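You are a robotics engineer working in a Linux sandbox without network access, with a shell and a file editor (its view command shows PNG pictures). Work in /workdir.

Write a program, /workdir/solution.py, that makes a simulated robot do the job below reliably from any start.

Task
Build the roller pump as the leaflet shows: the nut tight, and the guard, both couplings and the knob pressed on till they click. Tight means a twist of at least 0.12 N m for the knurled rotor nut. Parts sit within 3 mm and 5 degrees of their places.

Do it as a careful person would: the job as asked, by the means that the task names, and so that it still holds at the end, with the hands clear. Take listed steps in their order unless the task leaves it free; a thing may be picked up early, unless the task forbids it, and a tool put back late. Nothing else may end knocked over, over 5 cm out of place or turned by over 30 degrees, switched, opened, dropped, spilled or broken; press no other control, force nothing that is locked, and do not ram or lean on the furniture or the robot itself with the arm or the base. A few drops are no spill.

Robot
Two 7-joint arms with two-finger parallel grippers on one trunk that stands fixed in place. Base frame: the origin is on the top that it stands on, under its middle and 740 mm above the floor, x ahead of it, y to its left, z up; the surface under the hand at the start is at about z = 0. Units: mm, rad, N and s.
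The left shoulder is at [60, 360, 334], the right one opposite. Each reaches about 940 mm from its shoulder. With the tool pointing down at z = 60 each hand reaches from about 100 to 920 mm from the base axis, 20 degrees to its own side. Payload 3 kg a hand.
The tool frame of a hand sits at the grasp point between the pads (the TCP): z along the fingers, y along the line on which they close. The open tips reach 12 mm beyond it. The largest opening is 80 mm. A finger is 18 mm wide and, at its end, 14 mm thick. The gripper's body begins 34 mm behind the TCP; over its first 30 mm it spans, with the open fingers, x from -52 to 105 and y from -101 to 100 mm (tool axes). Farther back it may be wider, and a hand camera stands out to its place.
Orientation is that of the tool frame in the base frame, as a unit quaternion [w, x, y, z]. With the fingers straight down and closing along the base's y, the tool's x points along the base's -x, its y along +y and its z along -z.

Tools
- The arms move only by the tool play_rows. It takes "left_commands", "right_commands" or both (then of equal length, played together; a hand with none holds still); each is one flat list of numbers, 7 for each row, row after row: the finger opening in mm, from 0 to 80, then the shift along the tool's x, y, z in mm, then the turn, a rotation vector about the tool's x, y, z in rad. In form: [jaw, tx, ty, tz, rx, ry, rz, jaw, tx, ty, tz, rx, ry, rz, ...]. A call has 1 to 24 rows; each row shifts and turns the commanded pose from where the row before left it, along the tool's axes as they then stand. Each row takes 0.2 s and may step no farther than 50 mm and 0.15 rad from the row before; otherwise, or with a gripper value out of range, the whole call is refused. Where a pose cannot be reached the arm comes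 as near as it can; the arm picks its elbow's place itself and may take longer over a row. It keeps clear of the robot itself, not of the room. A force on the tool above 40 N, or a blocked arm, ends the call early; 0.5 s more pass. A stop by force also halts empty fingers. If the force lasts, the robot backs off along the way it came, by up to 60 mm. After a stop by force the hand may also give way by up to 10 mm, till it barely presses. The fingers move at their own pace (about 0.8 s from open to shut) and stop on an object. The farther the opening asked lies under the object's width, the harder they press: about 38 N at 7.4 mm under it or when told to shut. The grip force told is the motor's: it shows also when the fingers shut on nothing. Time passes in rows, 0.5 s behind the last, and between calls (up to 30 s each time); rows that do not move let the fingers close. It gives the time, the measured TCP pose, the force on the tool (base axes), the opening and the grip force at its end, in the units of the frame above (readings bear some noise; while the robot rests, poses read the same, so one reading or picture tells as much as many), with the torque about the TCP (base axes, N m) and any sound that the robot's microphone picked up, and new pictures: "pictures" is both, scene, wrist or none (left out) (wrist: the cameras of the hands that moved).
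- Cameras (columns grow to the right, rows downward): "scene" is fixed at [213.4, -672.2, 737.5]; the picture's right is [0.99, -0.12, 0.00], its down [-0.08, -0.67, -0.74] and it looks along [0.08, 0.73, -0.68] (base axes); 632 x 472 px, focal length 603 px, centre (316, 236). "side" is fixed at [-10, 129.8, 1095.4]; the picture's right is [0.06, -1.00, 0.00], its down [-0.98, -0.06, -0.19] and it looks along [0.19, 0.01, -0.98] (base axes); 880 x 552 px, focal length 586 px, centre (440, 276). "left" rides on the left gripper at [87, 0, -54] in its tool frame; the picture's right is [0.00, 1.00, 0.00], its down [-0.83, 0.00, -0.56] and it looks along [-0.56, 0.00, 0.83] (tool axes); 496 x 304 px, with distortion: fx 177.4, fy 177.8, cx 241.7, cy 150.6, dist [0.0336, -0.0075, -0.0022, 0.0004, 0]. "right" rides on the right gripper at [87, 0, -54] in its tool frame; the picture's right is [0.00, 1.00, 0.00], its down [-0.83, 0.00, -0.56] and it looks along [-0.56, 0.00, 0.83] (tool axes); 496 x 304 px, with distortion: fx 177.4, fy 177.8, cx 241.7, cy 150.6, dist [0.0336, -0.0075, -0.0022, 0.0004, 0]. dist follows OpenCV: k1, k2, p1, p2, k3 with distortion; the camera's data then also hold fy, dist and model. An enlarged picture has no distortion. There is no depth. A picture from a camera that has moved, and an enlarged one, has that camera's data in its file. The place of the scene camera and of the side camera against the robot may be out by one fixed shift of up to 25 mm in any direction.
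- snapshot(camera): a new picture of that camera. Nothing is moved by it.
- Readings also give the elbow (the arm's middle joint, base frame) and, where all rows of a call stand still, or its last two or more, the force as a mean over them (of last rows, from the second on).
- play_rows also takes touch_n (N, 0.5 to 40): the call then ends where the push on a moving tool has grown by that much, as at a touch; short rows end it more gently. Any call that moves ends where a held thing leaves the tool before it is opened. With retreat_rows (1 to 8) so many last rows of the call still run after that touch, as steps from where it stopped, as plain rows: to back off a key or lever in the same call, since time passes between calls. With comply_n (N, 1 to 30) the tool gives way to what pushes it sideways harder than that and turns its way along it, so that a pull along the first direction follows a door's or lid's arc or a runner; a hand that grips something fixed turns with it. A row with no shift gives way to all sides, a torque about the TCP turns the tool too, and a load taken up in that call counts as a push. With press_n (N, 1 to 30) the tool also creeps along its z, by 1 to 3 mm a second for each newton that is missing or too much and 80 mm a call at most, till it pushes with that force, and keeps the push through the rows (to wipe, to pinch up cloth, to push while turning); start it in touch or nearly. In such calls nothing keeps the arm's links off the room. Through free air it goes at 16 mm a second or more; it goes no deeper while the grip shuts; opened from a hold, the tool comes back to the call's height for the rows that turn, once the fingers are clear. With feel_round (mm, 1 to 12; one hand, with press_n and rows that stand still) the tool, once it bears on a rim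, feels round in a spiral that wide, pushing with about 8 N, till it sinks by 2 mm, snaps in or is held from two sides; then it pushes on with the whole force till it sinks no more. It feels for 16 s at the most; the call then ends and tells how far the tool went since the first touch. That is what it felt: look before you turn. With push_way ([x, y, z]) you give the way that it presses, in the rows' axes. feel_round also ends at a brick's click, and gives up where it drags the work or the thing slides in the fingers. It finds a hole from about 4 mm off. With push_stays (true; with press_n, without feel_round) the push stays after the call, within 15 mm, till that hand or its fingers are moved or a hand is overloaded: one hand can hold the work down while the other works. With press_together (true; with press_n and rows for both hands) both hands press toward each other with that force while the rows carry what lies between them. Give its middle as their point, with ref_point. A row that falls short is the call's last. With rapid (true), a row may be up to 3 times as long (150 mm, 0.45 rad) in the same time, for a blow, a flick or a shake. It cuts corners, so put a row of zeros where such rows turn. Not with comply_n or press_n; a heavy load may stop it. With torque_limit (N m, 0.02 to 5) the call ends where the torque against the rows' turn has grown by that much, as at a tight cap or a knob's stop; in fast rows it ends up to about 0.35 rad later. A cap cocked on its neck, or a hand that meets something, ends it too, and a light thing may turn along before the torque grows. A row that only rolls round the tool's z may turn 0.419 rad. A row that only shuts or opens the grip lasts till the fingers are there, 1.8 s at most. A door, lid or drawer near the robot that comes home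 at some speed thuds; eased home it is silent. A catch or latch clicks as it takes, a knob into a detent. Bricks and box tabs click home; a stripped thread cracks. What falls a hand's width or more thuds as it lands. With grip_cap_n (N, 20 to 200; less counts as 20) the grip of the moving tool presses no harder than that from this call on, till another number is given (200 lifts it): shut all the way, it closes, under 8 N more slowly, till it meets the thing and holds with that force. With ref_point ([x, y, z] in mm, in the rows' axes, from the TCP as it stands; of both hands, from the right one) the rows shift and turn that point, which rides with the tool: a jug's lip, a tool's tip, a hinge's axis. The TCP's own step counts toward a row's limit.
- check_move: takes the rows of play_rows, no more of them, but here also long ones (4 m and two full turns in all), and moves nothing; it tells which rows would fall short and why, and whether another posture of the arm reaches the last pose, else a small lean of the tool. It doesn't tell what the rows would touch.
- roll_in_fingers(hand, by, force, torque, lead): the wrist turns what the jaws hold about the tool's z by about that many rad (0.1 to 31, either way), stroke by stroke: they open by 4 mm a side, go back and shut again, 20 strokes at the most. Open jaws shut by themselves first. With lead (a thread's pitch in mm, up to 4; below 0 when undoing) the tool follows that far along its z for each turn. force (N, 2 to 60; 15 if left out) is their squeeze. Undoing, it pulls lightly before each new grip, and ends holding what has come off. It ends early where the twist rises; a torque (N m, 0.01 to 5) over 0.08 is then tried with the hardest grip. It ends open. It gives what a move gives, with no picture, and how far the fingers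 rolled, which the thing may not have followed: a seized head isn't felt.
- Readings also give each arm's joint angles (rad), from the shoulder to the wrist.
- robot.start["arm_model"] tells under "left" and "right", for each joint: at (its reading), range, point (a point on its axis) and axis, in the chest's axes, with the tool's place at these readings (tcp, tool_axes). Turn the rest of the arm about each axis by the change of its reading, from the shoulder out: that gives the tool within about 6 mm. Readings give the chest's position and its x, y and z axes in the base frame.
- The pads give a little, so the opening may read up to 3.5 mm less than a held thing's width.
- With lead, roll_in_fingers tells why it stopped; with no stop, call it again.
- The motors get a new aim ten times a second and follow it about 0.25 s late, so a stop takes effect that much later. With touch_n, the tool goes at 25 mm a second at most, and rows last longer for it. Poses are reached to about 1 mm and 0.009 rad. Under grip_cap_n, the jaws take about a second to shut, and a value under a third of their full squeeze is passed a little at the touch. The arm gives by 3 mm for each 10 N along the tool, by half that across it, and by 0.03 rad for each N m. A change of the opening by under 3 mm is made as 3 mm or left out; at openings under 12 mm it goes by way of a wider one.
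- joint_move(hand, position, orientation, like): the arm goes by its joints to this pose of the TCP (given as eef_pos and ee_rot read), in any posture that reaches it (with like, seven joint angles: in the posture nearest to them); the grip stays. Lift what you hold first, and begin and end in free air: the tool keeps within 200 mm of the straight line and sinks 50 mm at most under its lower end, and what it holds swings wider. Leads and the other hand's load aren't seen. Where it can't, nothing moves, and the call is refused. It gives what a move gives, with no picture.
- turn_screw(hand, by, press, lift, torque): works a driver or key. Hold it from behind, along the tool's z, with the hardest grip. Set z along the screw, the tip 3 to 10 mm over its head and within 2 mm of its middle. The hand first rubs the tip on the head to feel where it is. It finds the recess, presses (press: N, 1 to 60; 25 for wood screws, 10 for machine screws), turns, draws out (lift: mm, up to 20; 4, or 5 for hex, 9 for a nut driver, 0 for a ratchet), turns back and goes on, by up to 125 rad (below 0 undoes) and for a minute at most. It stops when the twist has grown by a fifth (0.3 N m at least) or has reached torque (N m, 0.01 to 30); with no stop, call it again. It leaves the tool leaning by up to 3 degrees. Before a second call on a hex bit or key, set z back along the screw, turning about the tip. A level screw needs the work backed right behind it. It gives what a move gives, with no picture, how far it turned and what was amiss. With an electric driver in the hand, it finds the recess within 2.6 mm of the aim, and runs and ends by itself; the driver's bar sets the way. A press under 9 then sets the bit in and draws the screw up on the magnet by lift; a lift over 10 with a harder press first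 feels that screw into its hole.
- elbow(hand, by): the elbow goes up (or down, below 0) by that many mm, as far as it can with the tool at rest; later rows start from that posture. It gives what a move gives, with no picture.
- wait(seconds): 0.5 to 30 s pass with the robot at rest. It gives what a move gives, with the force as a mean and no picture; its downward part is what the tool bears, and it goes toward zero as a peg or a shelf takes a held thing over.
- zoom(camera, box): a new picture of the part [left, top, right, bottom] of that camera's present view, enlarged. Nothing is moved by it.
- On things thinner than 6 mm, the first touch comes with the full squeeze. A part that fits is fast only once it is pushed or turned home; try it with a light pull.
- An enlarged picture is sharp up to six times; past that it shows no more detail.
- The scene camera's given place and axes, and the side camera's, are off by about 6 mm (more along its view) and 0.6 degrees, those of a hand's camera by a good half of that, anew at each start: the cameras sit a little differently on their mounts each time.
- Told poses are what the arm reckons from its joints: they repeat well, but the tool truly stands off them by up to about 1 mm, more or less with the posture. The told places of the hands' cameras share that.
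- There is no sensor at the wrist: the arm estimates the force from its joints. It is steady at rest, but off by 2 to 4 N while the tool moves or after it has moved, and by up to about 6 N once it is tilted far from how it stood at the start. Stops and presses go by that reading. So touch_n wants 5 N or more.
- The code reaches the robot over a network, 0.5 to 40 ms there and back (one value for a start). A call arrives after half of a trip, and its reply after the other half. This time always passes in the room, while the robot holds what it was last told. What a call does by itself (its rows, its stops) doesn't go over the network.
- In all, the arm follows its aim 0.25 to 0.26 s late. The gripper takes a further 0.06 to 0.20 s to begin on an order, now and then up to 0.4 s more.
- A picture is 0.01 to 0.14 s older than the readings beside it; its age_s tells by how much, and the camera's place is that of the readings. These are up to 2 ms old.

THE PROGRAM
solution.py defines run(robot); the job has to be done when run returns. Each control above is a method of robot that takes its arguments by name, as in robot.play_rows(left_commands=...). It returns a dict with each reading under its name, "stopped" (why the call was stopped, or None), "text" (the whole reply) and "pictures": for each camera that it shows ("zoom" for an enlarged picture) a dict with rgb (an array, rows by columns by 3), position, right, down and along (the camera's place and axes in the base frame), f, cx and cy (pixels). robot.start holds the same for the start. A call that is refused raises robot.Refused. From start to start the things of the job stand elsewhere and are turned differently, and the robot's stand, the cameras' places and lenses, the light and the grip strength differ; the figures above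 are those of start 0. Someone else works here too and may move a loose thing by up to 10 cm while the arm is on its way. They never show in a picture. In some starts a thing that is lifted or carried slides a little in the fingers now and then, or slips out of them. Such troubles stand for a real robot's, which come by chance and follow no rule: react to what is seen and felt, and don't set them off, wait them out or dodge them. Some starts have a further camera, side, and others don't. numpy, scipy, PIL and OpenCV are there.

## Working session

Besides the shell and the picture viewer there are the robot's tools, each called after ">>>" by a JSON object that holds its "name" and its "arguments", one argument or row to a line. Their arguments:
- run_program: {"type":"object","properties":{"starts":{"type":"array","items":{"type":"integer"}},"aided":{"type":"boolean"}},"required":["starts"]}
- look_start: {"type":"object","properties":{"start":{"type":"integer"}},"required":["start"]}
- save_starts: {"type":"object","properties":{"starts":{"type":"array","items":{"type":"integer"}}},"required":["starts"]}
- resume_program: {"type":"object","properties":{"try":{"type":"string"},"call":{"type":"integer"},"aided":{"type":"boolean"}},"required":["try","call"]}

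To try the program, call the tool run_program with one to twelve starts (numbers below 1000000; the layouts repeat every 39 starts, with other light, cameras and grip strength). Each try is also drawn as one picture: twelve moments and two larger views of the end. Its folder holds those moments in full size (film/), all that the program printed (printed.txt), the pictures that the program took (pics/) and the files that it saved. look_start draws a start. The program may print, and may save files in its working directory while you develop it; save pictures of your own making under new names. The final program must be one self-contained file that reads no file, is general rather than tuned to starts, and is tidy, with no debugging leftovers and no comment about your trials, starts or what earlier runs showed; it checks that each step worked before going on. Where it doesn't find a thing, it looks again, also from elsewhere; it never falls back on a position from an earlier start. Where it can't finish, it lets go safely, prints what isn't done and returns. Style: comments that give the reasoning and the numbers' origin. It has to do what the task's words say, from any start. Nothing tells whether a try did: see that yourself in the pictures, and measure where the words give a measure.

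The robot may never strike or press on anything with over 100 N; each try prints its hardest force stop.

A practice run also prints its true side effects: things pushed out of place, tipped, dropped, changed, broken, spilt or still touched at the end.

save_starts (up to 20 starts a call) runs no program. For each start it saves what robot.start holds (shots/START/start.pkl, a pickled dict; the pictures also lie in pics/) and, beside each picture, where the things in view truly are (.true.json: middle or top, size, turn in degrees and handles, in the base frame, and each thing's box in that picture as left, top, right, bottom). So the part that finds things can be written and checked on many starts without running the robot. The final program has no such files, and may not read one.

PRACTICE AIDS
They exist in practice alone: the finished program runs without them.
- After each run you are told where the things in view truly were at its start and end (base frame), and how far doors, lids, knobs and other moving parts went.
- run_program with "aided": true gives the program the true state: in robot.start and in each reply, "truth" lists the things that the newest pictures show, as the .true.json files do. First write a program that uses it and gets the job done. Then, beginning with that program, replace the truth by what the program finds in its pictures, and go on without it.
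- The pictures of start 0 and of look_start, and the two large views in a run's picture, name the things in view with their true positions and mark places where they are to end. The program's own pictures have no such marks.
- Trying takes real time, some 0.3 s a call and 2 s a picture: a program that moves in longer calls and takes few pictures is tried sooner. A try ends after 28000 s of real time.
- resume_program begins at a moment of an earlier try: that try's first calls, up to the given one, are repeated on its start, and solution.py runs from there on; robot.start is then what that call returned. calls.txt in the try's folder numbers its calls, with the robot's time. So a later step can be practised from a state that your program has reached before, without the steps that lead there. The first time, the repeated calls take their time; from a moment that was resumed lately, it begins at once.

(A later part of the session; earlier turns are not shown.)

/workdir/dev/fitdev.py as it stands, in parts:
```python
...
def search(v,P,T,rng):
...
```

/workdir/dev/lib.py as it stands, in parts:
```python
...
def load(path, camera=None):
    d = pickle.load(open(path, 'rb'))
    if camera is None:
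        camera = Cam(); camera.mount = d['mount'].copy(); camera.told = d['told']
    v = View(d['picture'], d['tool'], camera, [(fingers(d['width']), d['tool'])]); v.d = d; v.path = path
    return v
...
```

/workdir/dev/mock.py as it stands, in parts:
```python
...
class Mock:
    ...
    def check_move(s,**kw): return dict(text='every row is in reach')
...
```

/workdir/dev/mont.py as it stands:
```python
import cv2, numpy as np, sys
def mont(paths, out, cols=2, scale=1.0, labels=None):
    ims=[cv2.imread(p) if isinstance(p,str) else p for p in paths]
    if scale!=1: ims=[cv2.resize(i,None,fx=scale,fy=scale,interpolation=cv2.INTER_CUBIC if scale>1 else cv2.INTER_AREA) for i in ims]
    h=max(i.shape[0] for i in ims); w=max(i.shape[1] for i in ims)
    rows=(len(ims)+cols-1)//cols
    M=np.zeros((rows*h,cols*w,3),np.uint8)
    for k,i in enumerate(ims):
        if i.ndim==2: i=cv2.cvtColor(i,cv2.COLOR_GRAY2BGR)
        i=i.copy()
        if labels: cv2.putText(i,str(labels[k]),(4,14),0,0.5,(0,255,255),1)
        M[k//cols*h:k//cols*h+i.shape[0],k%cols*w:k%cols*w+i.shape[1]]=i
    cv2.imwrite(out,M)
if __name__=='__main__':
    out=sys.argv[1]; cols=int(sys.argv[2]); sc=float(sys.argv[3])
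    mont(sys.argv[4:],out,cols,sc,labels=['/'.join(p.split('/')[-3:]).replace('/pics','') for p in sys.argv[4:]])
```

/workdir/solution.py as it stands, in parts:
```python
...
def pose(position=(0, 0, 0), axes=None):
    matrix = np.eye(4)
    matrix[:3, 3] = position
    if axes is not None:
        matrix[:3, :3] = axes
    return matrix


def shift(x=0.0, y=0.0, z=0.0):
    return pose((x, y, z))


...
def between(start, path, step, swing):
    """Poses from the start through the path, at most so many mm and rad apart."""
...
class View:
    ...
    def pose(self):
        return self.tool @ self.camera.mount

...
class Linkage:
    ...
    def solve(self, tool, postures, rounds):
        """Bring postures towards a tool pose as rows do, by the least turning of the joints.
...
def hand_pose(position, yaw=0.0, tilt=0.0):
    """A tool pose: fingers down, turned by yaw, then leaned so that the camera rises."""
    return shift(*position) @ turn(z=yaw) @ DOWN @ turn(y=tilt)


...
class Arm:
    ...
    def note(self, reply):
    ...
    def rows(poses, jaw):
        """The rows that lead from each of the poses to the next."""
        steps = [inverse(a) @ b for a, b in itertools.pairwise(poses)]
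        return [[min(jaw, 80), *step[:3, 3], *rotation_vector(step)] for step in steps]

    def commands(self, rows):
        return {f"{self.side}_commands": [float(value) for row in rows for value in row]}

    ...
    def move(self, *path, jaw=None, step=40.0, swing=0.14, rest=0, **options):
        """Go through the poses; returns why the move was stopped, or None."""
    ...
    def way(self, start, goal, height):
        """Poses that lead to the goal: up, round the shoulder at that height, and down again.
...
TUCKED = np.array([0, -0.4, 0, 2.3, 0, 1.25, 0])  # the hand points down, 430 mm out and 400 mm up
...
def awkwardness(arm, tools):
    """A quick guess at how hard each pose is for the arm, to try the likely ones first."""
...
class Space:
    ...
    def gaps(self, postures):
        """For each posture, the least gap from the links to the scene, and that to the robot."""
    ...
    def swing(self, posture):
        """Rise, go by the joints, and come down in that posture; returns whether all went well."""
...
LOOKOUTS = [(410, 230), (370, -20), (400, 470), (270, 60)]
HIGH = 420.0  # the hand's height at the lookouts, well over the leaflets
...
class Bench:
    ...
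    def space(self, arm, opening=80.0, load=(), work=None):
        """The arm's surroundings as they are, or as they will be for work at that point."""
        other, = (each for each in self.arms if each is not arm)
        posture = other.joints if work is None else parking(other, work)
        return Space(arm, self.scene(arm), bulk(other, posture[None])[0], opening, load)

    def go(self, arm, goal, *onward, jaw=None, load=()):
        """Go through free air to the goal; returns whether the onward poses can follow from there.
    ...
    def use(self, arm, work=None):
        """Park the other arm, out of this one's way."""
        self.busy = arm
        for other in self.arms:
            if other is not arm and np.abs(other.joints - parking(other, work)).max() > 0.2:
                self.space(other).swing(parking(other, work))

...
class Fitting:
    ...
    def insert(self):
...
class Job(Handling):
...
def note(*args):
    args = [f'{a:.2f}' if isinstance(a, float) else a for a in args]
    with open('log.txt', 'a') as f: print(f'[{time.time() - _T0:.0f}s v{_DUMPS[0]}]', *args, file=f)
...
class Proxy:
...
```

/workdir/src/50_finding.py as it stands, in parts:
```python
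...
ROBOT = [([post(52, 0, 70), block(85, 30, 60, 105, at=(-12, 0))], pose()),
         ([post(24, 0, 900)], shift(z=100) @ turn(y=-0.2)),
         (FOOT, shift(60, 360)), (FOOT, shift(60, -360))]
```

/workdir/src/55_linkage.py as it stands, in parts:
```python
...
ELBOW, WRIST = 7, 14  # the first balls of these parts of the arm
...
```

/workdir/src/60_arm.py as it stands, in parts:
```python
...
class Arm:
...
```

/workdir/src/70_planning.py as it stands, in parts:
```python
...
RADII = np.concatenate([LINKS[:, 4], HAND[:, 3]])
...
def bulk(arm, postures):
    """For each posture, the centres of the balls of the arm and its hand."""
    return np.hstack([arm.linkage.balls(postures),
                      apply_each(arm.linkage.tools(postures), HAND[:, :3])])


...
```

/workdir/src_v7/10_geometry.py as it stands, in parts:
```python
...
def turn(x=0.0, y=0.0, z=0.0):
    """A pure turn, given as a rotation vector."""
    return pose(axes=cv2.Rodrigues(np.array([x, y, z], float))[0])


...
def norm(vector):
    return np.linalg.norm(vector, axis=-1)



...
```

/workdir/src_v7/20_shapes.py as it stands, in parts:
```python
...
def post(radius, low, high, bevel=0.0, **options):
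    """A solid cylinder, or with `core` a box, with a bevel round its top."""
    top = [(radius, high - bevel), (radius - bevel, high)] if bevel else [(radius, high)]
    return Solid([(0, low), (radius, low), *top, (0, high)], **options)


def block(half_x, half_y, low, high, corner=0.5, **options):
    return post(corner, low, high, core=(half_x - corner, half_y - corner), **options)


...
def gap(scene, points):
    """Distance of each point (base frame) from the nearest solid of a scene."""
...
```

```bash
cd /workdir && sed -n '1,3p;300,304p' runs/041_start8/calls.txt | cut -c1-300; grep -v "  go \|swing\|passed\|measure\|push\|  down\|gripped\|pressed\|loose\|plan none\|hop off\|\] [a-z ]*$" runs/041_start23/log.txt | sed -n '58,200p' | cut -c1-170
```

```text
1 2.7 s play_rows
2 4.2 s play_rows
3 4.2 s check_move
300 446.8 s joint_move
301 448.3 s joint_move
302 449.8 s joint_move
303 451.3 s joint_move
304 452.9 s joint_move
[1151s v215]   MISHAP the roller is not where it was seen
[1184s v225]   plan left 9.61 17.58 [270.91 556.82   9.89] [422.49 399.34   3.48] 20 0.45 0.83
[1202s v226]   hover [ 3.11 -3.51  0.  ] 0.17
[1202s v226]   MISHAP the roller is not where it was seen
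[1360s v256]   plan right 7.10 9.70 [   9.87 -452.49    9.89] [ 358.22 -576.34   10.2 ] 20 3.00 1.00
[1395s v256]    hop refused right [   5.64 -492.66  220.  ] [ 0.13  1.22 -1.73  2.8   0.47  1.87 -1.  ] it found no way there; nothing moved
[1395s v256]   MISHAP the roller could not be reached
[1403s v256]   plan right 11.10 13.70 [   9.87 -452.49    9.89] [ 358.22 -576.34   10.2 ] 20 3.00 1.00
[1410s v256]    hop refused right [   5.64 -492.66  220.  ] [ 0.13  1.22 -1.73  2.8   0.47  1.87 -1.  ] it found no way there; nothing moved
[1410s v256]   MISHAP the roller could not be reached
[1420s v256]   plan right 11.86 16.85 [   9.87 -452.49    9.89] [ 358.22 -576.34   10.2 ] 24.93 3.85 0.85
[1430s v256]    hop refused right [  41.17 -470.67  156.86] [-0.22  0.81 -1.36  2.76  0.5   1.8  -0.7 ] it found no way there; nothing moved
[1430s v256]   MISHAP the roller could not be reached
[1438s v256]   plan right 16.10 18.70 [   9.87 -452.49    9.89] [ 358.22 -576.34   10.2 ] 20 3.00 1.00
[1449s v256]    hop refused right [   5.64 -492.66  220.  ] [ 0.13  1.22 -1.73  2.8   0.47  1.87 -1.  ] it found no way there; nothing moved
[1449s v256]   MISHAP the roller could not be reached
[1457s v256]   plan right 16.86 21.85 [   9.87 -452.49    9.89] [ 358.22 -576.34   10.2 ] 24.93 3.85 0.85
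[1468s v256]    hop refused right [  -8.16 -483.72  180.22] [-0.1   1.21 -1.72  2.86  0.69  1.84 -0.85] it found no way there; nothing moved
[1468s v256]   MISHAP the roller could not be reached
[1477s v256]   plan right 21.10 23.70 [   9.87 -452.49    9.89] [ 358.22 -576.34   10.2 ] 20 3.00 1.00
[1486s v256]    hop refused right [   5.64 -492.66  220.  ] [ 0.13  1.22 -1.73  2.8   0.47  1.87 -1.  ] it found no way there; nothing moved
[1486s v256]   MISHAP the roller could not be reached
[1495s v256]   plan right 19.32 24.73 [   9.87 -452.49    9.89] [ 349.06 -588.95   10.2 ] 26.02 6.00 1.00
[1499s v256]    hop refused right [  91.05 -488.36  253.39] [ 0.78  0.89 -1.98  2.79  0.28  1.91 -0.9 ] it found no way there; nothing moved
[1499s v256]   MISHAP the roller could not be reached
[1509s v256]   plan right 22.86 27.85 [   9.87 -452.49    9.89] [ 358.22 -576.34   10.2 ] 24.93 3.85 0.85
[1520s v256]    hop refused right [  -8.16 -483.72  180.22] [-0.1   1.21 -1.72  2.86  0.69  1.84 -0.85] it found no way there; nothing moved
[1520s v256]   MISHAP the roller could not be reached
[1531s v256]   plan right 27.10 29.70 [   9.87 -452.49    9.89] [ 358.22 -576.34   10.2 ] 20 3.00 1.00
[1539s v256]    hop refused right [   5.64 -492.66  220.  ] [ 0.13  1.22 -1.73  2.8   0.47  1.87 -1.  ] it found no way there; nothing moved
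[1539s v256]   MISHAP the roller could not be reached
[1551s v256]   plan right 25.32 30.73 [   9.87 -452.49    9.89] [ 349.06 -588.95   10.2 ] 26.02 6.00 1.00
[1560s v256]    hop refused right [  94.36 -494.68  249.38] [ 0.67  1.04 -1.81  2.74  0.33  1.96 -1.05] it found no way there; nothing moved
[1560s v256]   MISHAP the roller could not be reached
[1624s v256]   MISHAP the roller is where no hand can get at it
[1884s v296]   plan right 11.17 11.18 [ 95.43 199.83   9.  ] [291.85 -45.68  55.84] 20 0.00 0.00
[1919s v297]   hover [-0.51  0.04  0.  ] 0.81
[1957s v301]   check [ 0.77 -0.22  0.99] 0.91 True
[1957s v301]   plan right 2.23 2.23 [334.95 118.58   4.  ] [275.06 -27.31  74.48] 48 0.00 0.00
[1965s v302]   hover [ 0.34 -0.5   0.  ] 0.99
[2001s v307]   check [ 0.06  0.3  -0.53] 0.98 True
[2002s v307]   plan left 4.01 4.01 [509.51 290.55   7.  ] [275.27 -27.11  83.02] 24 0.00 0.00
[2012s v308]   hover [-1.36  0.14  0.  ] 0.81
[2012s v308]   flipped 0.36
[2032s v311]     #1002 play_rows [275.2, -27.8, 103.9] stop 2 (left hand): touch
[2116s v311]     #1007 roll_in_fingers [275.4, -27.7, 99.3] fingers rolled: 19.024 | strokes: 7
[2116s v311]   rolled [ 0.33 -0.2   1.69] 36.00 [0.07, 0.32, 0.1]
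[2183s v311]     #1008 roll_in_fingers [275.4, -27.7, 96.8] fingers rolled: 15.708 | strokes: 6
[2183s v311]   rolled [ 0.33 -0.3  -0.81] 35.90 [-0.08, 0.21, 0.17]
[2207s v311]     #1009 roll_in_fingers [275.2, -27.6, 97.6] fingers rolled: 2.356 | strokes: 3 | stopped: the twist at the wrist rose to the torque asked for
[2207s v311]   rolled [ 0.23 -0.12 -0.  ] 35.90 [0.04, 0.19, 0.08]
[2210s v312]   check [ 0.05 -0.   -0.14] 0.74 True
[2211s v312]   plan right 5.72 9.35 [105.88 133.48  24.4 ] [275.17 -28.    46.31] 32 1.00 0.00
[2225s v313]   hover [ 0.76 -1.05  0.  ] 0.80
[2234s v314]     #1032 play_rows [124.3, 111.0, 169.3] heard: thud | stop 9 (right hand): the held thing left the tool
[2234s v314]   MISHAP the cassette slipped out of the fingers
[2266s v324]   plan right 5.87 7.97 [165.65 121.6   24.4 ] [275.17 -28.    46.31] 32 1.00 0.00
[2279s v325]   hover [ 0.51 -2.09  0.  ] 0.88
[2316s v330]   check [-0.11  0.01 -0.2 ] 0.91 True
[2316s v330]   plan left 4.71 5.47 [ 209.28 -313.5    11.7 ] [275.52 -27.63  81.32] 36 0.00 0.00
[2335s v330]    hop refused left [ 209.28 -313.5   152.57] [ 1.23  0.64  0.14  1.63 -0.11  0.88 -0.94] it found no way there; nothing moved
[2335s v330]   MISHAP the guard could not be reached
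[2336s v330]   plan left 4.73 5.49 [ 209.28 -313.5    11.7 ] [275.52 -27.63  81.32] 36 0.00 0.00
[2340s v331]   hover [ 0.47 -0.41  0.  ] 0.89
[2349s v332]     #1115 play_rows [210.6, -313.4, 163.2] heard: thud | stop 5 (left hand): the held thing left the tool
[2349s v332]   MISHAP the guard slipped out of the fingers
[2349s v332]     #1116 play_rows [210.3, -313.3, 170.3] left hand out of reach, approached as far as the arm can: row 2 (row 2: the arm would meet the other arm; short by
[2350s v332]    hop refused right [ -78.6  -766.26  403.43] [-1.86 -0.4  -0.03  2.3  -0.01  1.25  0.02] it found no way there; nothing moved
[2373s v342]   plan left 6.75 7.40 [ 206.83 -307.75   11.7 ] [275.52 -27.63  81.32] 36 0.00 0.00
[2389s v342]    hop refused left [ 206.83 -307.75  152.57] [ 1.26  0.62  0.11  1.66 -0.08  0.87 -1.48] it found no way there; nothing moved
[2389s v342]   MISHAP the guard could not be reached
[2392s v342]   plan left 6.92 7.57 [ 206.83 -307.75   11.7 ] [275.52 -27.63  81.32] 36 0.00 0.00
[2398s v342]    hop refused left [ 206.83 -307.75  152.57] [ 1.26  0.62  0.11  1.66 -0.08  0.87 -2.  ] it found no way there; nothing moved
[2398s v342]   MISHAP the guard could not be reached
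[2400s v342]   plan left 10.73 11.38 [ 206.83 -307.75   11.7 ] [275.52 -27.63  81.32] 36 0.00 0.00
[2403s v342]    hop refused left [ 206.83 -307.75  152.57] [ 1.26  0.62  0.11  1.66 -0.08  0.87 -0.95] it found no way there; nothing moved
[2403s v342]   MISHAP the guard could not be reached
[2404s v342]   plan left 11.75 12.40 [ 206.83 -307.75   11.7 ] [275.52 -27.63  81.32] 36 0.00 0.00
[2407s v342]    hop refused left [ 206.83 -307.75  152.57] [ 1.26  0.62  0.11  1.66 -0.08  0.87 -1.48] it found no way there; nothing moved
[2407s v342]   MISHAP the guard could not be reached
[2408s v342]   plan left 12.92 13.57 [ 206.83 -307.75   11.7 ] [275.52 -27.63  81.32] 36 0.00 0.00
[2411s v342]    hop refused left [ 206.83 -307.75  152.57] [ 1.26  0.62  0.11  1.66 -0.08  0.87 -2.  ] it found no way there; nothing moved
[2411s v342]   MISHAP the guard could not be reached
[2413s v342]   plan left 14.29 16.92 [ 206.83 -307.75   11.7 ] [275.52 -27.63  81.32] 36 0.00 0.00
[2418s v342]    hop refused left [ 245.18 -281.05  243.94] [ 1.27  0.44  0.02  1.68 -0.01  1.02  0.4 ] it found no way there; nothing moved
[2418s v342]   MISHAP the guard could not be reached
[2420s v342]   plan left 16.45 18.44 [ 206.83 -307.75   11.7 ] [275.52 -27.63  81.32] 36 0.00 0.00
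[2429s v342]     #1194 play_rows [206.8, -307.9, 116.4] left hand out of reach, approached as far as the arm can: row 3 (row 3: the arm would meet the robot's body; short
[2430s v342]     #1195 play_rows [206.9, -307.9, 116.5] left hand out of reach, approached as far as the arm can: row 1 (row 1: the arm would meet the robot's body; short
[2430s v342]   MISHAP the guard could not be reached
[2431s v342]     #1196 play_rows [207.1, -307.2, 169.1] left hand out of reach, approached as far as the arm can: row 6 (row 6: the arm would meet the other arm; short by
[2432s v342]   plan left 18.73 19.38 [ 206.83 -307.75   11.7 ] [275.52 -27.63  81.32] 36 0.00 0.00
[2440s v342]     #1200 play_rows [207.1, -307.3, 169.1] left hand out of reach, approached as far as the arm can: row 1 (row 1: the arm would meet the other arm; short by
[2445s v342]    hop refused left [ 206.83 -307.75  152.57] [ 1.26  0.62  0.11  1.66 -0.08  0.87 -0.95] it found no way there; nothing moved
[2445s v342]   MISHAP the guard could not be reached
[2446s v342]   plan left 19.75 20.40 [ 206.83 -307.75   11.7 ] [275.52 -27.63  81.32] 36 0.00 0.00
[2449s v342]    hop refused left [ 206.83 -307.75  152.57] [ 1.26  0.62  0.11  1.66 -0.08  0.87 -1.48] it found no way there; nothing moved
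[2449s v342]   MISHAP the guard could not be reached
[2452s v342]   plan left 20.92 21.57 [ 206.83 -307.75   11.7 ] [275.52 -27.63  81.32] 36 0.00 0.00
[2454s v342]    hop refused left [ 206.83 -307.75  152.57] [ 1.26  0.62  0.11  1.66 -0.08  0.87 -2.  ] it found no way there; nothing moved
[2454s v342]   MISHAP the guard could not be reached
[2457s v342]   plan left 20.39 24.63 [ 206.83 -307.75   11.7 ] [275.52 -27.63  81.32] 36 0.00 0.00
[2462s v342]    hop refused left [ 206.83 -307.75  152.57] [ 1.35  0.61 -0.    1.66 -0.    0.87 -0.48] it found no way there; nothing moved
[2462s v342]   MISHAP the guard could not be reached
[2465s v342]   plan left 23.29 25.92 [ 206.83 -307.75   11.7 ] [275.52 -27.63  81.32] 36 0.00 0.00
[2469s v342]    hop refused left [ 206.83 -307.75  152.57] [ 1.35  0.61 -0.    1.66 -0.    0.87  0.83] it found no way there; nothing moved
[2469s v342]   MISHAP the guard could not be reached
[2472s v342]   plan left 25.45 27.44 [ 206.83 -307.75   11.7 ] [275.52 -27.63  81.32] 36 0.00 0.00
[2487s v342]     #1243 play_rows [206.9, -307.9, 116.8] left hand out of reach, approached as far as the arm can: row 3 (row 3: the arm would meet the robot's body; short
[2488s v342]     #1244 play_rows [207.0, -307.9, 116.8] left hand out of reach, approached as far as the arm can: row 1 (row 1: the arm would meet the robot's body; short
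[2488s v342]   MISHAP the guard could not be reached
[2489s v342]     #1245 play_rows [206.8, -307.5, 168.9] left hand out of reach, approached as far as the arm can: row 6 (row 6: the arm would meet the other arm; short by
[2490s v342]   plan left 27.73 28.38 [ 206.83 -307.75   11.7 ] [275.52 -27.63  81.32] 36 0.00 0.00
[2500s v342]     #1249 play_rows [206.7, -307.5, 169.0] left hand out of reach, approached as far as the arm can: row 1 (row 1: the arm would meet the other arm; short by
[2505s v342]    hop refused left [ 206.83 -307.75  152.57] [ 1.26  0.62  0.11  1.66 -0.08  0.87 -0.95] it found no way there; nothing moved
[2505s v342]   MISHAP the guard could not be reached
[2507s v342]   plan left 28.75 29.40 [ 206.83 -307.75   11.7 ] [275.52 -27.63  81.32] 36 0.00 0.00
[2511s v342]    hop refused left [ 206.83 -307.75  152.57] [ 1.26  0.62  0.11  1.66 -0.08  0.87 -1.48] it found no way there; nothing moved
[2511s v342]   MISHAP the guard could not be reached
[2513s v342]   plan left 28.39 32.63 [ 206.83 -307.75   11.7 ] [275.52 -27.63  81.32] 36 0.00 0.00
[2516s v342]    hop refused left [ 225.86 -285.43  213.2 ] [ 1.13  0.52  0.22  1.66 -0.1   1.04 -1.01] it found no way there; nothing moved
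[2516s v342]   MISHAP the guard could not be reached
[2517s v342]   plan left 28.00 34.94 [ 206.83 -307.75   11.7 ] [275.52 -27.63  81.32] 36 0.00 0.00
[2522s v342]    hop refused left [ 206.83 -307.75  169.43] [ 1.35  0.59 -0.    1.66 -0.    0.9  -2.57] it found no way there; nothing moved
[2522s v342]   MISHAP the guard could not be reached
[2530s v342]   plan right 4.59 6.23 [ 206.83 -307.75   11.7 ] [ 390.   -510.      0.31] 36 0.85 0.85
[2554s v343]   hover [ 1.   -0.85  0.  ] 0.99
[2612s v354]   plan right 3.70 4.26 [ 388.81 -508.94   11.7 ] [275.15 -27.98  80.81] 36 0.00 0.00
[2618s v355]   hover [ 1.56 -0.02  0.  ] 0.99
[2647s v358]     #1339 play_rows [274.9, -26.4, 103.8] stop 5 (right hand): touch
[2654s v358]     #1342 play_rows [274.6, -26.8, 102.6] heard: snap
[2660s v359]   check [ 0.1  -0.36  0.48] 0.83 True
[2663s v359]   plan left 3.22 3.22 [ 390.63 -213.47    8.75] [ 239.62 -121.65   48.78] 26 0.00 0.00
[2681s v360]   hover [0.64 0.16 0.  ] 0.88
[2681s v360]   flipped 0.62
[2705s v363]     #1369 play_rows [239.6, -121.5, 70.4] stop 6 (left hand): touch
[2729s v363]     #1381 play_rows [239.4, -121.7, 62.8] heard: snap
[2734s v364]   check [0.02 0.01 0.16] 0.83 True
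[2735s v364]   plan left 14.45 15.27 [ 244.1 -148.3    8.3] [382.71 169.82   9.12] 29.15 9.85 0.85
[2745s v365]   hover [ 1.13 -1.09  0.  ] 0.66
[2798s v376]   plan right 5.09 6.28 [363.4  173.18   8.3 ] [290.53 -89.21  86.76] 17 0.85 0.72
[2804s v377]   hover [-0.13 -1.05  0.  ] 0.70
[2832s v380]     #1446 play_rows [296.8, -92.5, 108.3] stop 6 (right hand): touch
```

```bash
cd /workdir && export OMP_NUM_THREADS=1 OPENBLAS_NUM_THREADS=1; cat > dev/x_probe.py <<'E'
def run(robot):
    job = Job(Proxy(robot)); rng = np.random.default_rng(1); out = []
    for arm in job.arms:
        arm.move(shift(z=HIGH - arm.aim[2, 3]) @ arm.aim, pose((LOOKOUTS[0][0], arm.shoulder[1], HIGH), arm.aim[:3, :3]))
    for k, bearing, jaw in ((0, 1.2, 80), (0, 2.6, 36), (1, 1.9, 36), (1, 1.2, 80)):
        arm, other = job.arms[k], job.arms[1 - k]
        job.space(other).swing(np.array([other.linkage.sense * other.outward * bearing, *TUCKED[1:]]))
        job.go(arm, hand_pose((400, arm.outward * 150, 300), -arm.outward * 0.5), jaw=jaw)
        sp = job.space(arm); sp.scene = []
        for target, count in ((other.shoulder[:2], 90), (arm.shoulder[:2], 70), (np.zeros(2), 50)):
            n = 0
            for _ in range(4000):
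                b = rng.uniform(-2.2, 2.2); u = np.array([np.cos(b), np.sin(b), 0]); z = rng.choice([15, 15, 50, 90, 150, 220]); r0 = rng.uniform(200, 340)
                T = hand_pose(np.append(target, z) + r0 * u, rng.uniform(-np.pi, np.pi), rng.choice([0, 0, -0.45, 0.55, 0.85]))
                path = arm.way(arm.aim, T, 0); lead = len(path)
                if lead > 6 or awkwardness(arm, T[None])[0] > 8: continue
                steps = [shift(*-u * 8 * j) @ T for j in range(1, 24 - lead)]
                poses = between(arm.aim, path, 40, 0.14); q = arm.joints[None]; Q = []; ok = True
                for t in poses + steps:
                    q, miss = arm.linkage.solve(t, q, 3)
                    if miss[0] > 1 or np.abs(q - arm.linkage.limits).min() < 0.03: break
                    Q.append(q[0])
                if len(Q) < len(poses) + 4: continue
                Q = np.array(Q); body = sp.gaps(Q)[1]
                if body[:len(poses)].min() < 45 or body[-1] > 5: continue
                Q = Q[len(poses) - 1:]; rows = arm.rows([arm.aim, *path, *steps[:len(Q) - 1]], jaw)
                try: text = robot.check_move(**arm.commands(rows))['text']
                except robot.Refused as e: continue
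                out.append(dict(side=arm.side, other=other.joints, jaw=jaw, Q=Q, lead=lead, text=text, target=target)); n += 1
                if n == count: break
            note(k, bearing, target, n)
            pickle.dump(out, open('probes.pkl', 'wb'))
    job.use(None)
E
python3 dev/build.py dev dev/x_probe.py; cd /tmp && timeout 200 python3 - <<'E'
import sys,runpy,time,os,tempfile
sys.path.insert(0,'/workdir/dev')
from mock import Mock
g=runpy.run_path('/workdir/solution.py'); os.chdir(tempfile.mkdtemp()); t=time.time()
import threading,_thread
threading.Timer(100,_thread.interrupt_main).start()
try: g['run'](Mock(0))
except KeyboardInterrupt: pass
print(open('log.txt').read()); os._exit(0)
E
```

```text
(no output)
```

```bash
cd /workdir; export OMP_NUM_THREADS=1 OPENBLAS_NUM_THREADS=1; d=$(ls -dt /tmp/tmp*/ | head -1); cat $d/log.txt; ls -la $d
```

```text
[0s v0]    swing right 0.00 0.00 5
[0s v0]    go left [400. 150. 300.] 0.00 rows
[5s v0] 0 1.20 [  60.24 -359.78] 90
[27s v0] 0 1.20 [ 59.96 360.22] 70
[31s v0] 0 1.20 [0. 0.] 50
[31s v0]    swing right 0.00 0.00 2
[31s v0]    go left [400. 150. 300.] 0.00 rows
[36s v0] 0 2.60 [  60.24 -359.78] 90
[63s v0] 0 2.60 [ 59.96 360.22] 70
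[66s v0] 0 2.60 [0. 0.] 50
[66s v0]    swing left 0.00 0.00 3
[66s v0]    go right [ 400. -150.  300.] 0.00 rows
[70s v0] 1 1.90 [ 59.96 360.22] 0
[75s v0] 1 1.90 [  60.24 -359.78] 0
[80s v0] 1 1.90 [0. 0.] 0
[80s v0]    swing left 0.00 0.00 1
[80s v0]    go right [ 400. -150.  300.] 0.00 ('swing', array([ 0.55, -0.41, -0.  ,  2.59, -0.  ,  0.97,  0.05]))
[80s v0]    swing right 0.00 0.00 4
[85s v0] 1 1.20 [ 59.96 360.22] 90
total 616
drwx------  2 agent agent   4096 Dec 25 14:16 .
drwxrwxrwt 19 root  root    4096 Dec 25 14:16 ..
-rw-r--r--  1 agent agent    763 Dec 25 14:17 log.txt
-rw-r--r--  1 agent agent 606519 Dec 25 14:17 probes.pkl
-rw-r--r--  1 agent agent   5415 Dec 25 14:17 trace.txt
```

>>> {"name": "run_program", "arguments": {
  "starts": [0]
}}

```text
start 0: the program ran to its end; ended at 304 s after 846 calls; force stops 0; side effects: none; picture: runs/042_start0/film.png
truly, at the start (base frame, mm): pump rotor middle [331.0, 211.0, 16.0], turned 114.0 degrees; nylon roller middle [493.0, 401.0, 9.0], turned 140.0 degrees; nylon roller middle [240.0, 258.0, 9.0], turned 47.0 degrees; nylon roller middle [91.0, 52.0, 9.0], turned -134.0 degrees; nylon roller middle [289.0, 275.0, 9.0], turned 88.0 degrees; rotor plate middle [193.0, 341.0, 4.0], turned -87.0 degrees; hose cassette middle [357.0, 73.0, 25.0], turned -58.0 degrees; knurled rotor nut middle [438.0, 219.0, 7.0], turned -84.0 degrees; rotor guard middle [249.0, -219.0, 12.0], turned 166.0 degrees; inlet coupling middle [140.0, 176.0, 9.0], turned 157.0 degrees; outlet coupling middle [304.0, -74.0, 9.0], turned -158.0 degrees; speed knob middle [382.0, -204.0, 9.0], turned 48.0 degrees; pump leaflet middle [573.0, 34.0, 133.0], turned -89.0 degrees; thumb nut middle [310.0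, 555.0, 9.0], turned 90.0 degrees; reading knob middle [385.0, 640.0, 9.0], turned 90.0 degrees; thumb nut middle [310.0, 620.0, 9.0], turned 90.0 degrees
truly, at the end (base frame, mm): pump rotor middle [331.0, 211.0, 16.0], turned 114.0 degrees; nylon roller middle [493.0, 401.0, 9.0], turned 140.0 degrees; nylon roller middle [240.0, 258.0, 9.0], turned 47.0 degrees; nylon roller middle [91.0, 52.0, 9.0], turned -134.0 degrees; nylon roller middle [289.0, 275.0, 9.0], turned 88.0 degrees; rotor plate middle [193.0, 341.0, 4.0], turned -87.0 degrees; hose cassette middle [357.0, 73.0, 25.0], turned -58.0 degrees; knurled rotor nut middle [438.0, 219.0, 7.0], turned -84.0 degrees; rotor guard middle [249.0, -219.0, 12.0], turned 166.0 degrees; inlet coupling middle [140.0, 176.0, 9.0], turned 157.0 degrees; outlet coupling middle [304.0, -74.0, 9.0], turned -158.0 degrees; speed knob middle [382.0, -204.0, 9.0], turned 48.0 degrees; filtered sample flask middle [240.0, -705.0, 9.0], turned -95.0 degrees; meter chassis middle [225.0, 850.0, 32.0], turned -90.0 degrees; pond sample flask middle [140.0, -705.0, 9.0], turned -86.0 degrees; white sample box inner wall middle [190.0, -832.0, 2.0], turned to -0.0 degrees (shut 90.0, open 0.0)
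truly, parts that move: white sample box inner wall turns from 90 (shut) to 0 (open) degrees: -0 at the start, -0 to -0 on the way, -0 at the end
```

```bash
cd /workdir; export OMP_NUM_THREADS=1 OPENBLAS_NUM_THREADS=1; cat > dev/probes.py <<'E'
exec(open('/workdir/dev/lib.py').read())
from mock import Mock
import collections
P=pickle.load(open('/workdir/runs/042_start0/probes.pkl','rb')); ARMS={s:Arm(Mock(0),s) for s in ('left','right')}
for p in P:
    m=re.search(r'\(row (\d+): ([^;]*)',p['text']); p['why']=m and m.group(2); p['k']=int(m.group(1))-p['lead'] if m else len(p['Q'])
    p['kind']='mast' if abs(p['target'][1])<1 else 'own' if (p['target'][1]>0)==(p['side']=='left') else 'other'
def pairs(p,Q):
    arm=ARMS[p['side']]; other=ARMS['left' if p['side']=='right' else 'right']; B=bulk(arm,Q); O=bulk(other,p['other'][None])[0]; out={}
    for j in range(8): out[f'o{j}']=norm(B-O[j])-RADII[j]-RADII
    for j in range(7): g=norm(B-B[:,j:j+1])-RADII[j]-RADII; g[:,:WRIST]=999; out[f's{j}']=g
    for n,(solids,place) in zip(('mf','mast','fl','fr'),ROBOT):
        for j,s in enumerate(solids): g=gap([([s],place)],B)-RADII; g[:,:ELBOW]=999; out[f'{n[0] if n[0]=="f" else n}{j}'+('' if n[0]!='f' else '')+(n[1] if n[0]=='f' else '')]=g
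    return out
def group(i): return 'upper' if i<7 else 'elbow' if i<11 else 'fore' if i<14 else 'wrist' if i<17 else 'hand' if i<53 else 'cam' if i<55 else 'plug' if i<57 else f'fl{i-57}'
if __name__=='__main__':
    print(collections.Counter((p['kind'],p['why'],'early' if p['k']<1 else 'free' if p['k']>=len(p['Q']) else 'hit') for p in P))
    st=collections.defaultdict(list)
    for p in P:
        if p['k']<1 or (p['why'] and 'meet' not in p['why']): continue
        k=min(p['k'],len(p['Q'])-1); d=pairs(p,p['Q'][k:k+1]); n=min(d,key=lambda n:d[n].min()); i=d[n][0].argmin()
        st[(p['kind'],n.rstrip('lr'),group(i),(p['why'] or 'FREE')[-4:])].append(d[n].min())
    for k,v in sorted(st.items()):
        if len(v)>2: print(*k,len(v),np.percentile(v,[0,25,50,75,100]).round())
E
python3 dev/probes.py
```

```text
Counter({('own', "the arm would meet the robot's body", 'hit'): 212, ('other', "the arm would meet the robot's body", 'hit'): 167, ('other', 'the arm would meet the other arm', 'hit'): 161, ('mast', None, 'free'): 102, ('mast', "the arm would meet the robot's body", 'hit'): 98, ('own', None, 'free'): 52, ('other', None, 'free'): 23})
mast mast0 cam body 3 [-23. -20. -17.  -6.   5.]
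mast mast0 fl3 FREE 5 [-34. -24. -18. -13. -10.]
mast mast0 hand FREE 8 [-15.  -8.  -4.  -2.   1.]
mast mast0 hand body 11 [-23. -14. -14. -12.  -2.]
mast mast0 wrist FREE 54 [-73. -36. -18. -11.   5.]
mast mast0 wrist body 30 [-71. -45. -32. -17. -11.]
mast mf0 hand FREE 3 [-13. -12. -11.  -9.  -7.]
mast mf0 hand body 5 [-20. -19. -18. -18. -16.]
mast mf1 cam body 5 [-22. -22. -22. -11.  -8.]
mast mf1 hand FREE 23 [-22. -20. -16.  -8.   4.]
mast mf1 hand body 35 [-22. -22. -22. -22.   5.]
mast mf1 plug FREE 6 [-18. -18. -16. -13.  -3.]
other f3 cam body 10 [16. 18. 19. 20. 25.]
other f3 hand body 83 [ 8. 16. 19. 22. 36.]
other f3 plug body 7 [17. 20. 26. 27. 28.]
other f4 cam  arm 5 [-8. -1.  3.  8.  9.]
other f4 cam body 4 [14. 17. 21. 23. 25.]
other f4 fl3 body 6 [-6. -3.  1. 11. 25.]
other f4 hand  arm 16 [-4. -3.  2.  5. 11.]
other f4 hand body 12 [ 5. 28. 32. 34. 37.]
other f4 wrist  arm 7 [-24. -10.   3.   8.  16.]
other f4 wrist body 5 [ 7.  7. 12. 16. 25.]
other mast0 fore FREE 4 [-42. -24. -16.  -9.   6.]
other o0 hand  arm 3 [1. 5. 8. 9. 9.]
other o3 cam  arm 9 [ 0.  6.  9. 10. 14.]
other o3 fl2  arm 15 [-3.  2.  3.  5.  6.]
other o3 fl3  arm 17 [-22. -10.  -8.  -5.   4.]
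other o3 fl3 body 21 [-15.   1.   7.  14.  33.]
other o3 hand  arm 16 [ 3.  7. 14. 22. 35.]
other o3 plug  arm 3 [1. 3. 5. 6. 8.]
other o3 wrist  arm 16 [-35. -31. -14.  12.  20.]
other o3 wrist FREE 8 [-21. -14.   2.   6.  12.]
other o3 wrist body 9 [-67. -33.  -7.   3.  33.]
other o4 fl3  arm 13 [-26. -11.  -5.  -2.   5.]
other o4 wrist  arm 17 [-42. -12.  -2.  10.  16.]
other o4 wrist FREE 5 [-26. -18.  -2.  -0.   1.]
other o5 fl3  arm 3 [-20. -17. -14. -14. -14.]
other o5 wrist  arm 8 [-30. -23. -18.  -7.  28.]
other o6 fl3  arm 6 [-16. -15. -11.  -5.   9.]
own f2 hand body 14 [ 1. 13. 17. 19. 25.]
own f3 cam body 53 [ 8. 17. 19. 22. 25.]
own f3 hand body 109 [-2. 10. 15. 19. 24.]
own f4 cam body 3 [12. 15. 17. 26. 36.]
own f4 fl3 FREE 5 [-12.   3.   4.   4.   5.]
own s0 wrist FREE 8 [-8. -1. -0.  2.  2.]
own s0 wrist body 7 [ 2.  4.  7.  9. 12.]
own s1 cam FREE 4 [-14. -10.  -2.   4.   4.]
own s1 wrist body 3 [-12.  -0.  11.  14.  17.]
own s3 cam FREE 28 [-36. -17.  -9.  -3.   5.]
own s3 cam body 4 [-40. -28. -22. -18. -12.]
own s3 fl3 body 7 [-0.  5.  7. 10. 13.]
own s3 wrist FREE 5 [-6. -5. -4.  2.  4.]
own s3 wrist body 3 [4. 5. 6. 7. 9.]
```

```bash
cd /workdir; export OMP_NUM_THREADS=1 OPENBLAS_NUM_THREADS=1; cat > /tmp/t5.py <<'E'
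__name__='x'
exec(open('/workdir/dev/probes.py').read())
from scipy.optimize import minimize
def data(kinds,why=None):
    free,hit=[],[]
    for p in P:
        if p['kind'] not in kinds: continue
        B=bulk(ARMS[p['side']],p['Q'])[:,ELBOW:]; free.append(B[p['k']-1])
        if p['why'] and (why is None or why in p['why']): hit.append(B[p['k']])
    return np.array(free),np.array(hit)
R=RADII[ELBOW:]
def fitm(model,x0,free,hit,name):
    def g(x,B): return (gap(model(x),B)-R).min(1)
    def loss(x): return np.log1p((np.maximum(-g(x,free),0)/3)**2).sum()+np.log1p((np.maximum(g(x,hit),0)/3)**2).sum()
    r=minimize(loss,x0,method='Powell',options=dict(xtol=0.01,ftol=1e-3)); x=r.x
    print(name,loss(x0).round(),r.fun.round(),x.round(1),'free',np.percentile(g(x,free),[0,5,10,25]).round(),'hit',np.percentile(g(x,hit),[75,90,95,100]).round()); return x
free,hit=data(['mast'])
fitm(lambda x:[([post(x[0],0,x[1]),block(x[2],x[3],x[4],x[5],at=(x[6],0))],pose()),([post(x[7],0,900)],shift(x[8],0,100)@turn(y=-x[9]/100))],np.array([40,70,70,20,60,100,-12,20,-30,10.]),free,hit,'mast')
fitm(lambda x:[([post(x[0],0,x[1])],pose()),([post(x[2],0,900)],shift(x[3],0,0)@turn(y=-x[4]/100))],np.array([40,90,20,-50,0.]),free,hit,'mast2')
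free,hit=data(['own','other'],'body')
def foot(x):
    F=[block(x[0],x[1],0,x[2],corner=30,at=(-75,0)),post(x[3],0,x[4],at=(x[5],0)),block(22,x[6],0,x[7],corner=15)]
    return [(F,shift(60,360)),(F,shift(60,-360))]
fitm(foot,np.array([90,80,120,96,150,0,110,30.]),free,hit,'foot')
E
python3 /tmp/t5.py
```

```text
mast 441.0 154.0 [ 47.7  52.6  33.4   6.8  60.  129.1  -5.9  -6.8 -86.6  -1.2] free [-25.  -4.  -1.   2.] hit [ 8. 37. 41. 56.]
mast2 424.0 196.0 [  30.7  125.7  -72.1 -111.1   -9.5] free [-34. -10.  -5.  -0.] hit [11. 30. 36. 59.]
foot 225.0 211.0 [ 49.9  85.  130.7  94.  158.7   2.4  94.5  39. ] free [-19.  -4.  -2.   3.] hit [ 0.  4.  8. 97.]
```

```bash
cd /workdir; export OMP_NUM_THREADS=1 OPENBLAS_NUM_THREADS=1; cat > /tmp/t6.py <<'E'
__name__='x'
exec(open('/workdir/dev/probes.py').read())
B=np.vstack([bulk(ARMS[p['side']],p['Q'][:p['k']]) for p in P]); ims=[]
def depth(pts,sel):
    out=np.full(len(pts),-999.)
    for i in sel:
        c=B[:,i]; c=c[(norm(c[:,:2]-pts[:,:2].mean(0))<330)]
        if len(c): out=np.maximum(out,RADII[i]-cdist(pts,c).min(1))
    return out
for cy in (0,):
  for sel in (range(4,17),range(17,61)):
    x,z=np.meshgrid(np.arange(-200,200,4.),np.arange(560,0,-4.)); d=depth(np.column_stack([x.ravel(),np.full(x.size,cy),z.ravel()]),sel).reshape(x.shape)
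    g=gap(ROBOT,np.dstack([x,x*0+cy,z])); im=np.dstack([np.clip(128+4*d,0,255)]*3).astype(np.uint8); im[d>0,0]=0; im[np.abs(g)<2]=(0,0,255); ims.append(im)
for zz in (40,90,):
    x,y=np.meshgrid(np.arange(-200,200,4.),np.arange(280,-280,-4.)); d=depth(np.column_stack([x.ravel(),y.ravel(),np.full(x.size,zz)]),range(4,61)).reshape(x.shape)
    g=gap(ROBOT,np.dstack([x,y,x*0+zz])); im=np.dstack([np.clip(128+4*d,0,255)]*3).astype(np.uint8); im[d>0,0]=0; im[np.abs(g)<2]=(0,0,255); ims.append(im)
cv2.imwrite('view/a.png',cv2.resize(np.hstack(ims),None,fx=3.5,fy=3.5,interpolation=cv2.INTER_NEAREST))
E
python3 /tmp/t6.py
```

```text
(no output)
```

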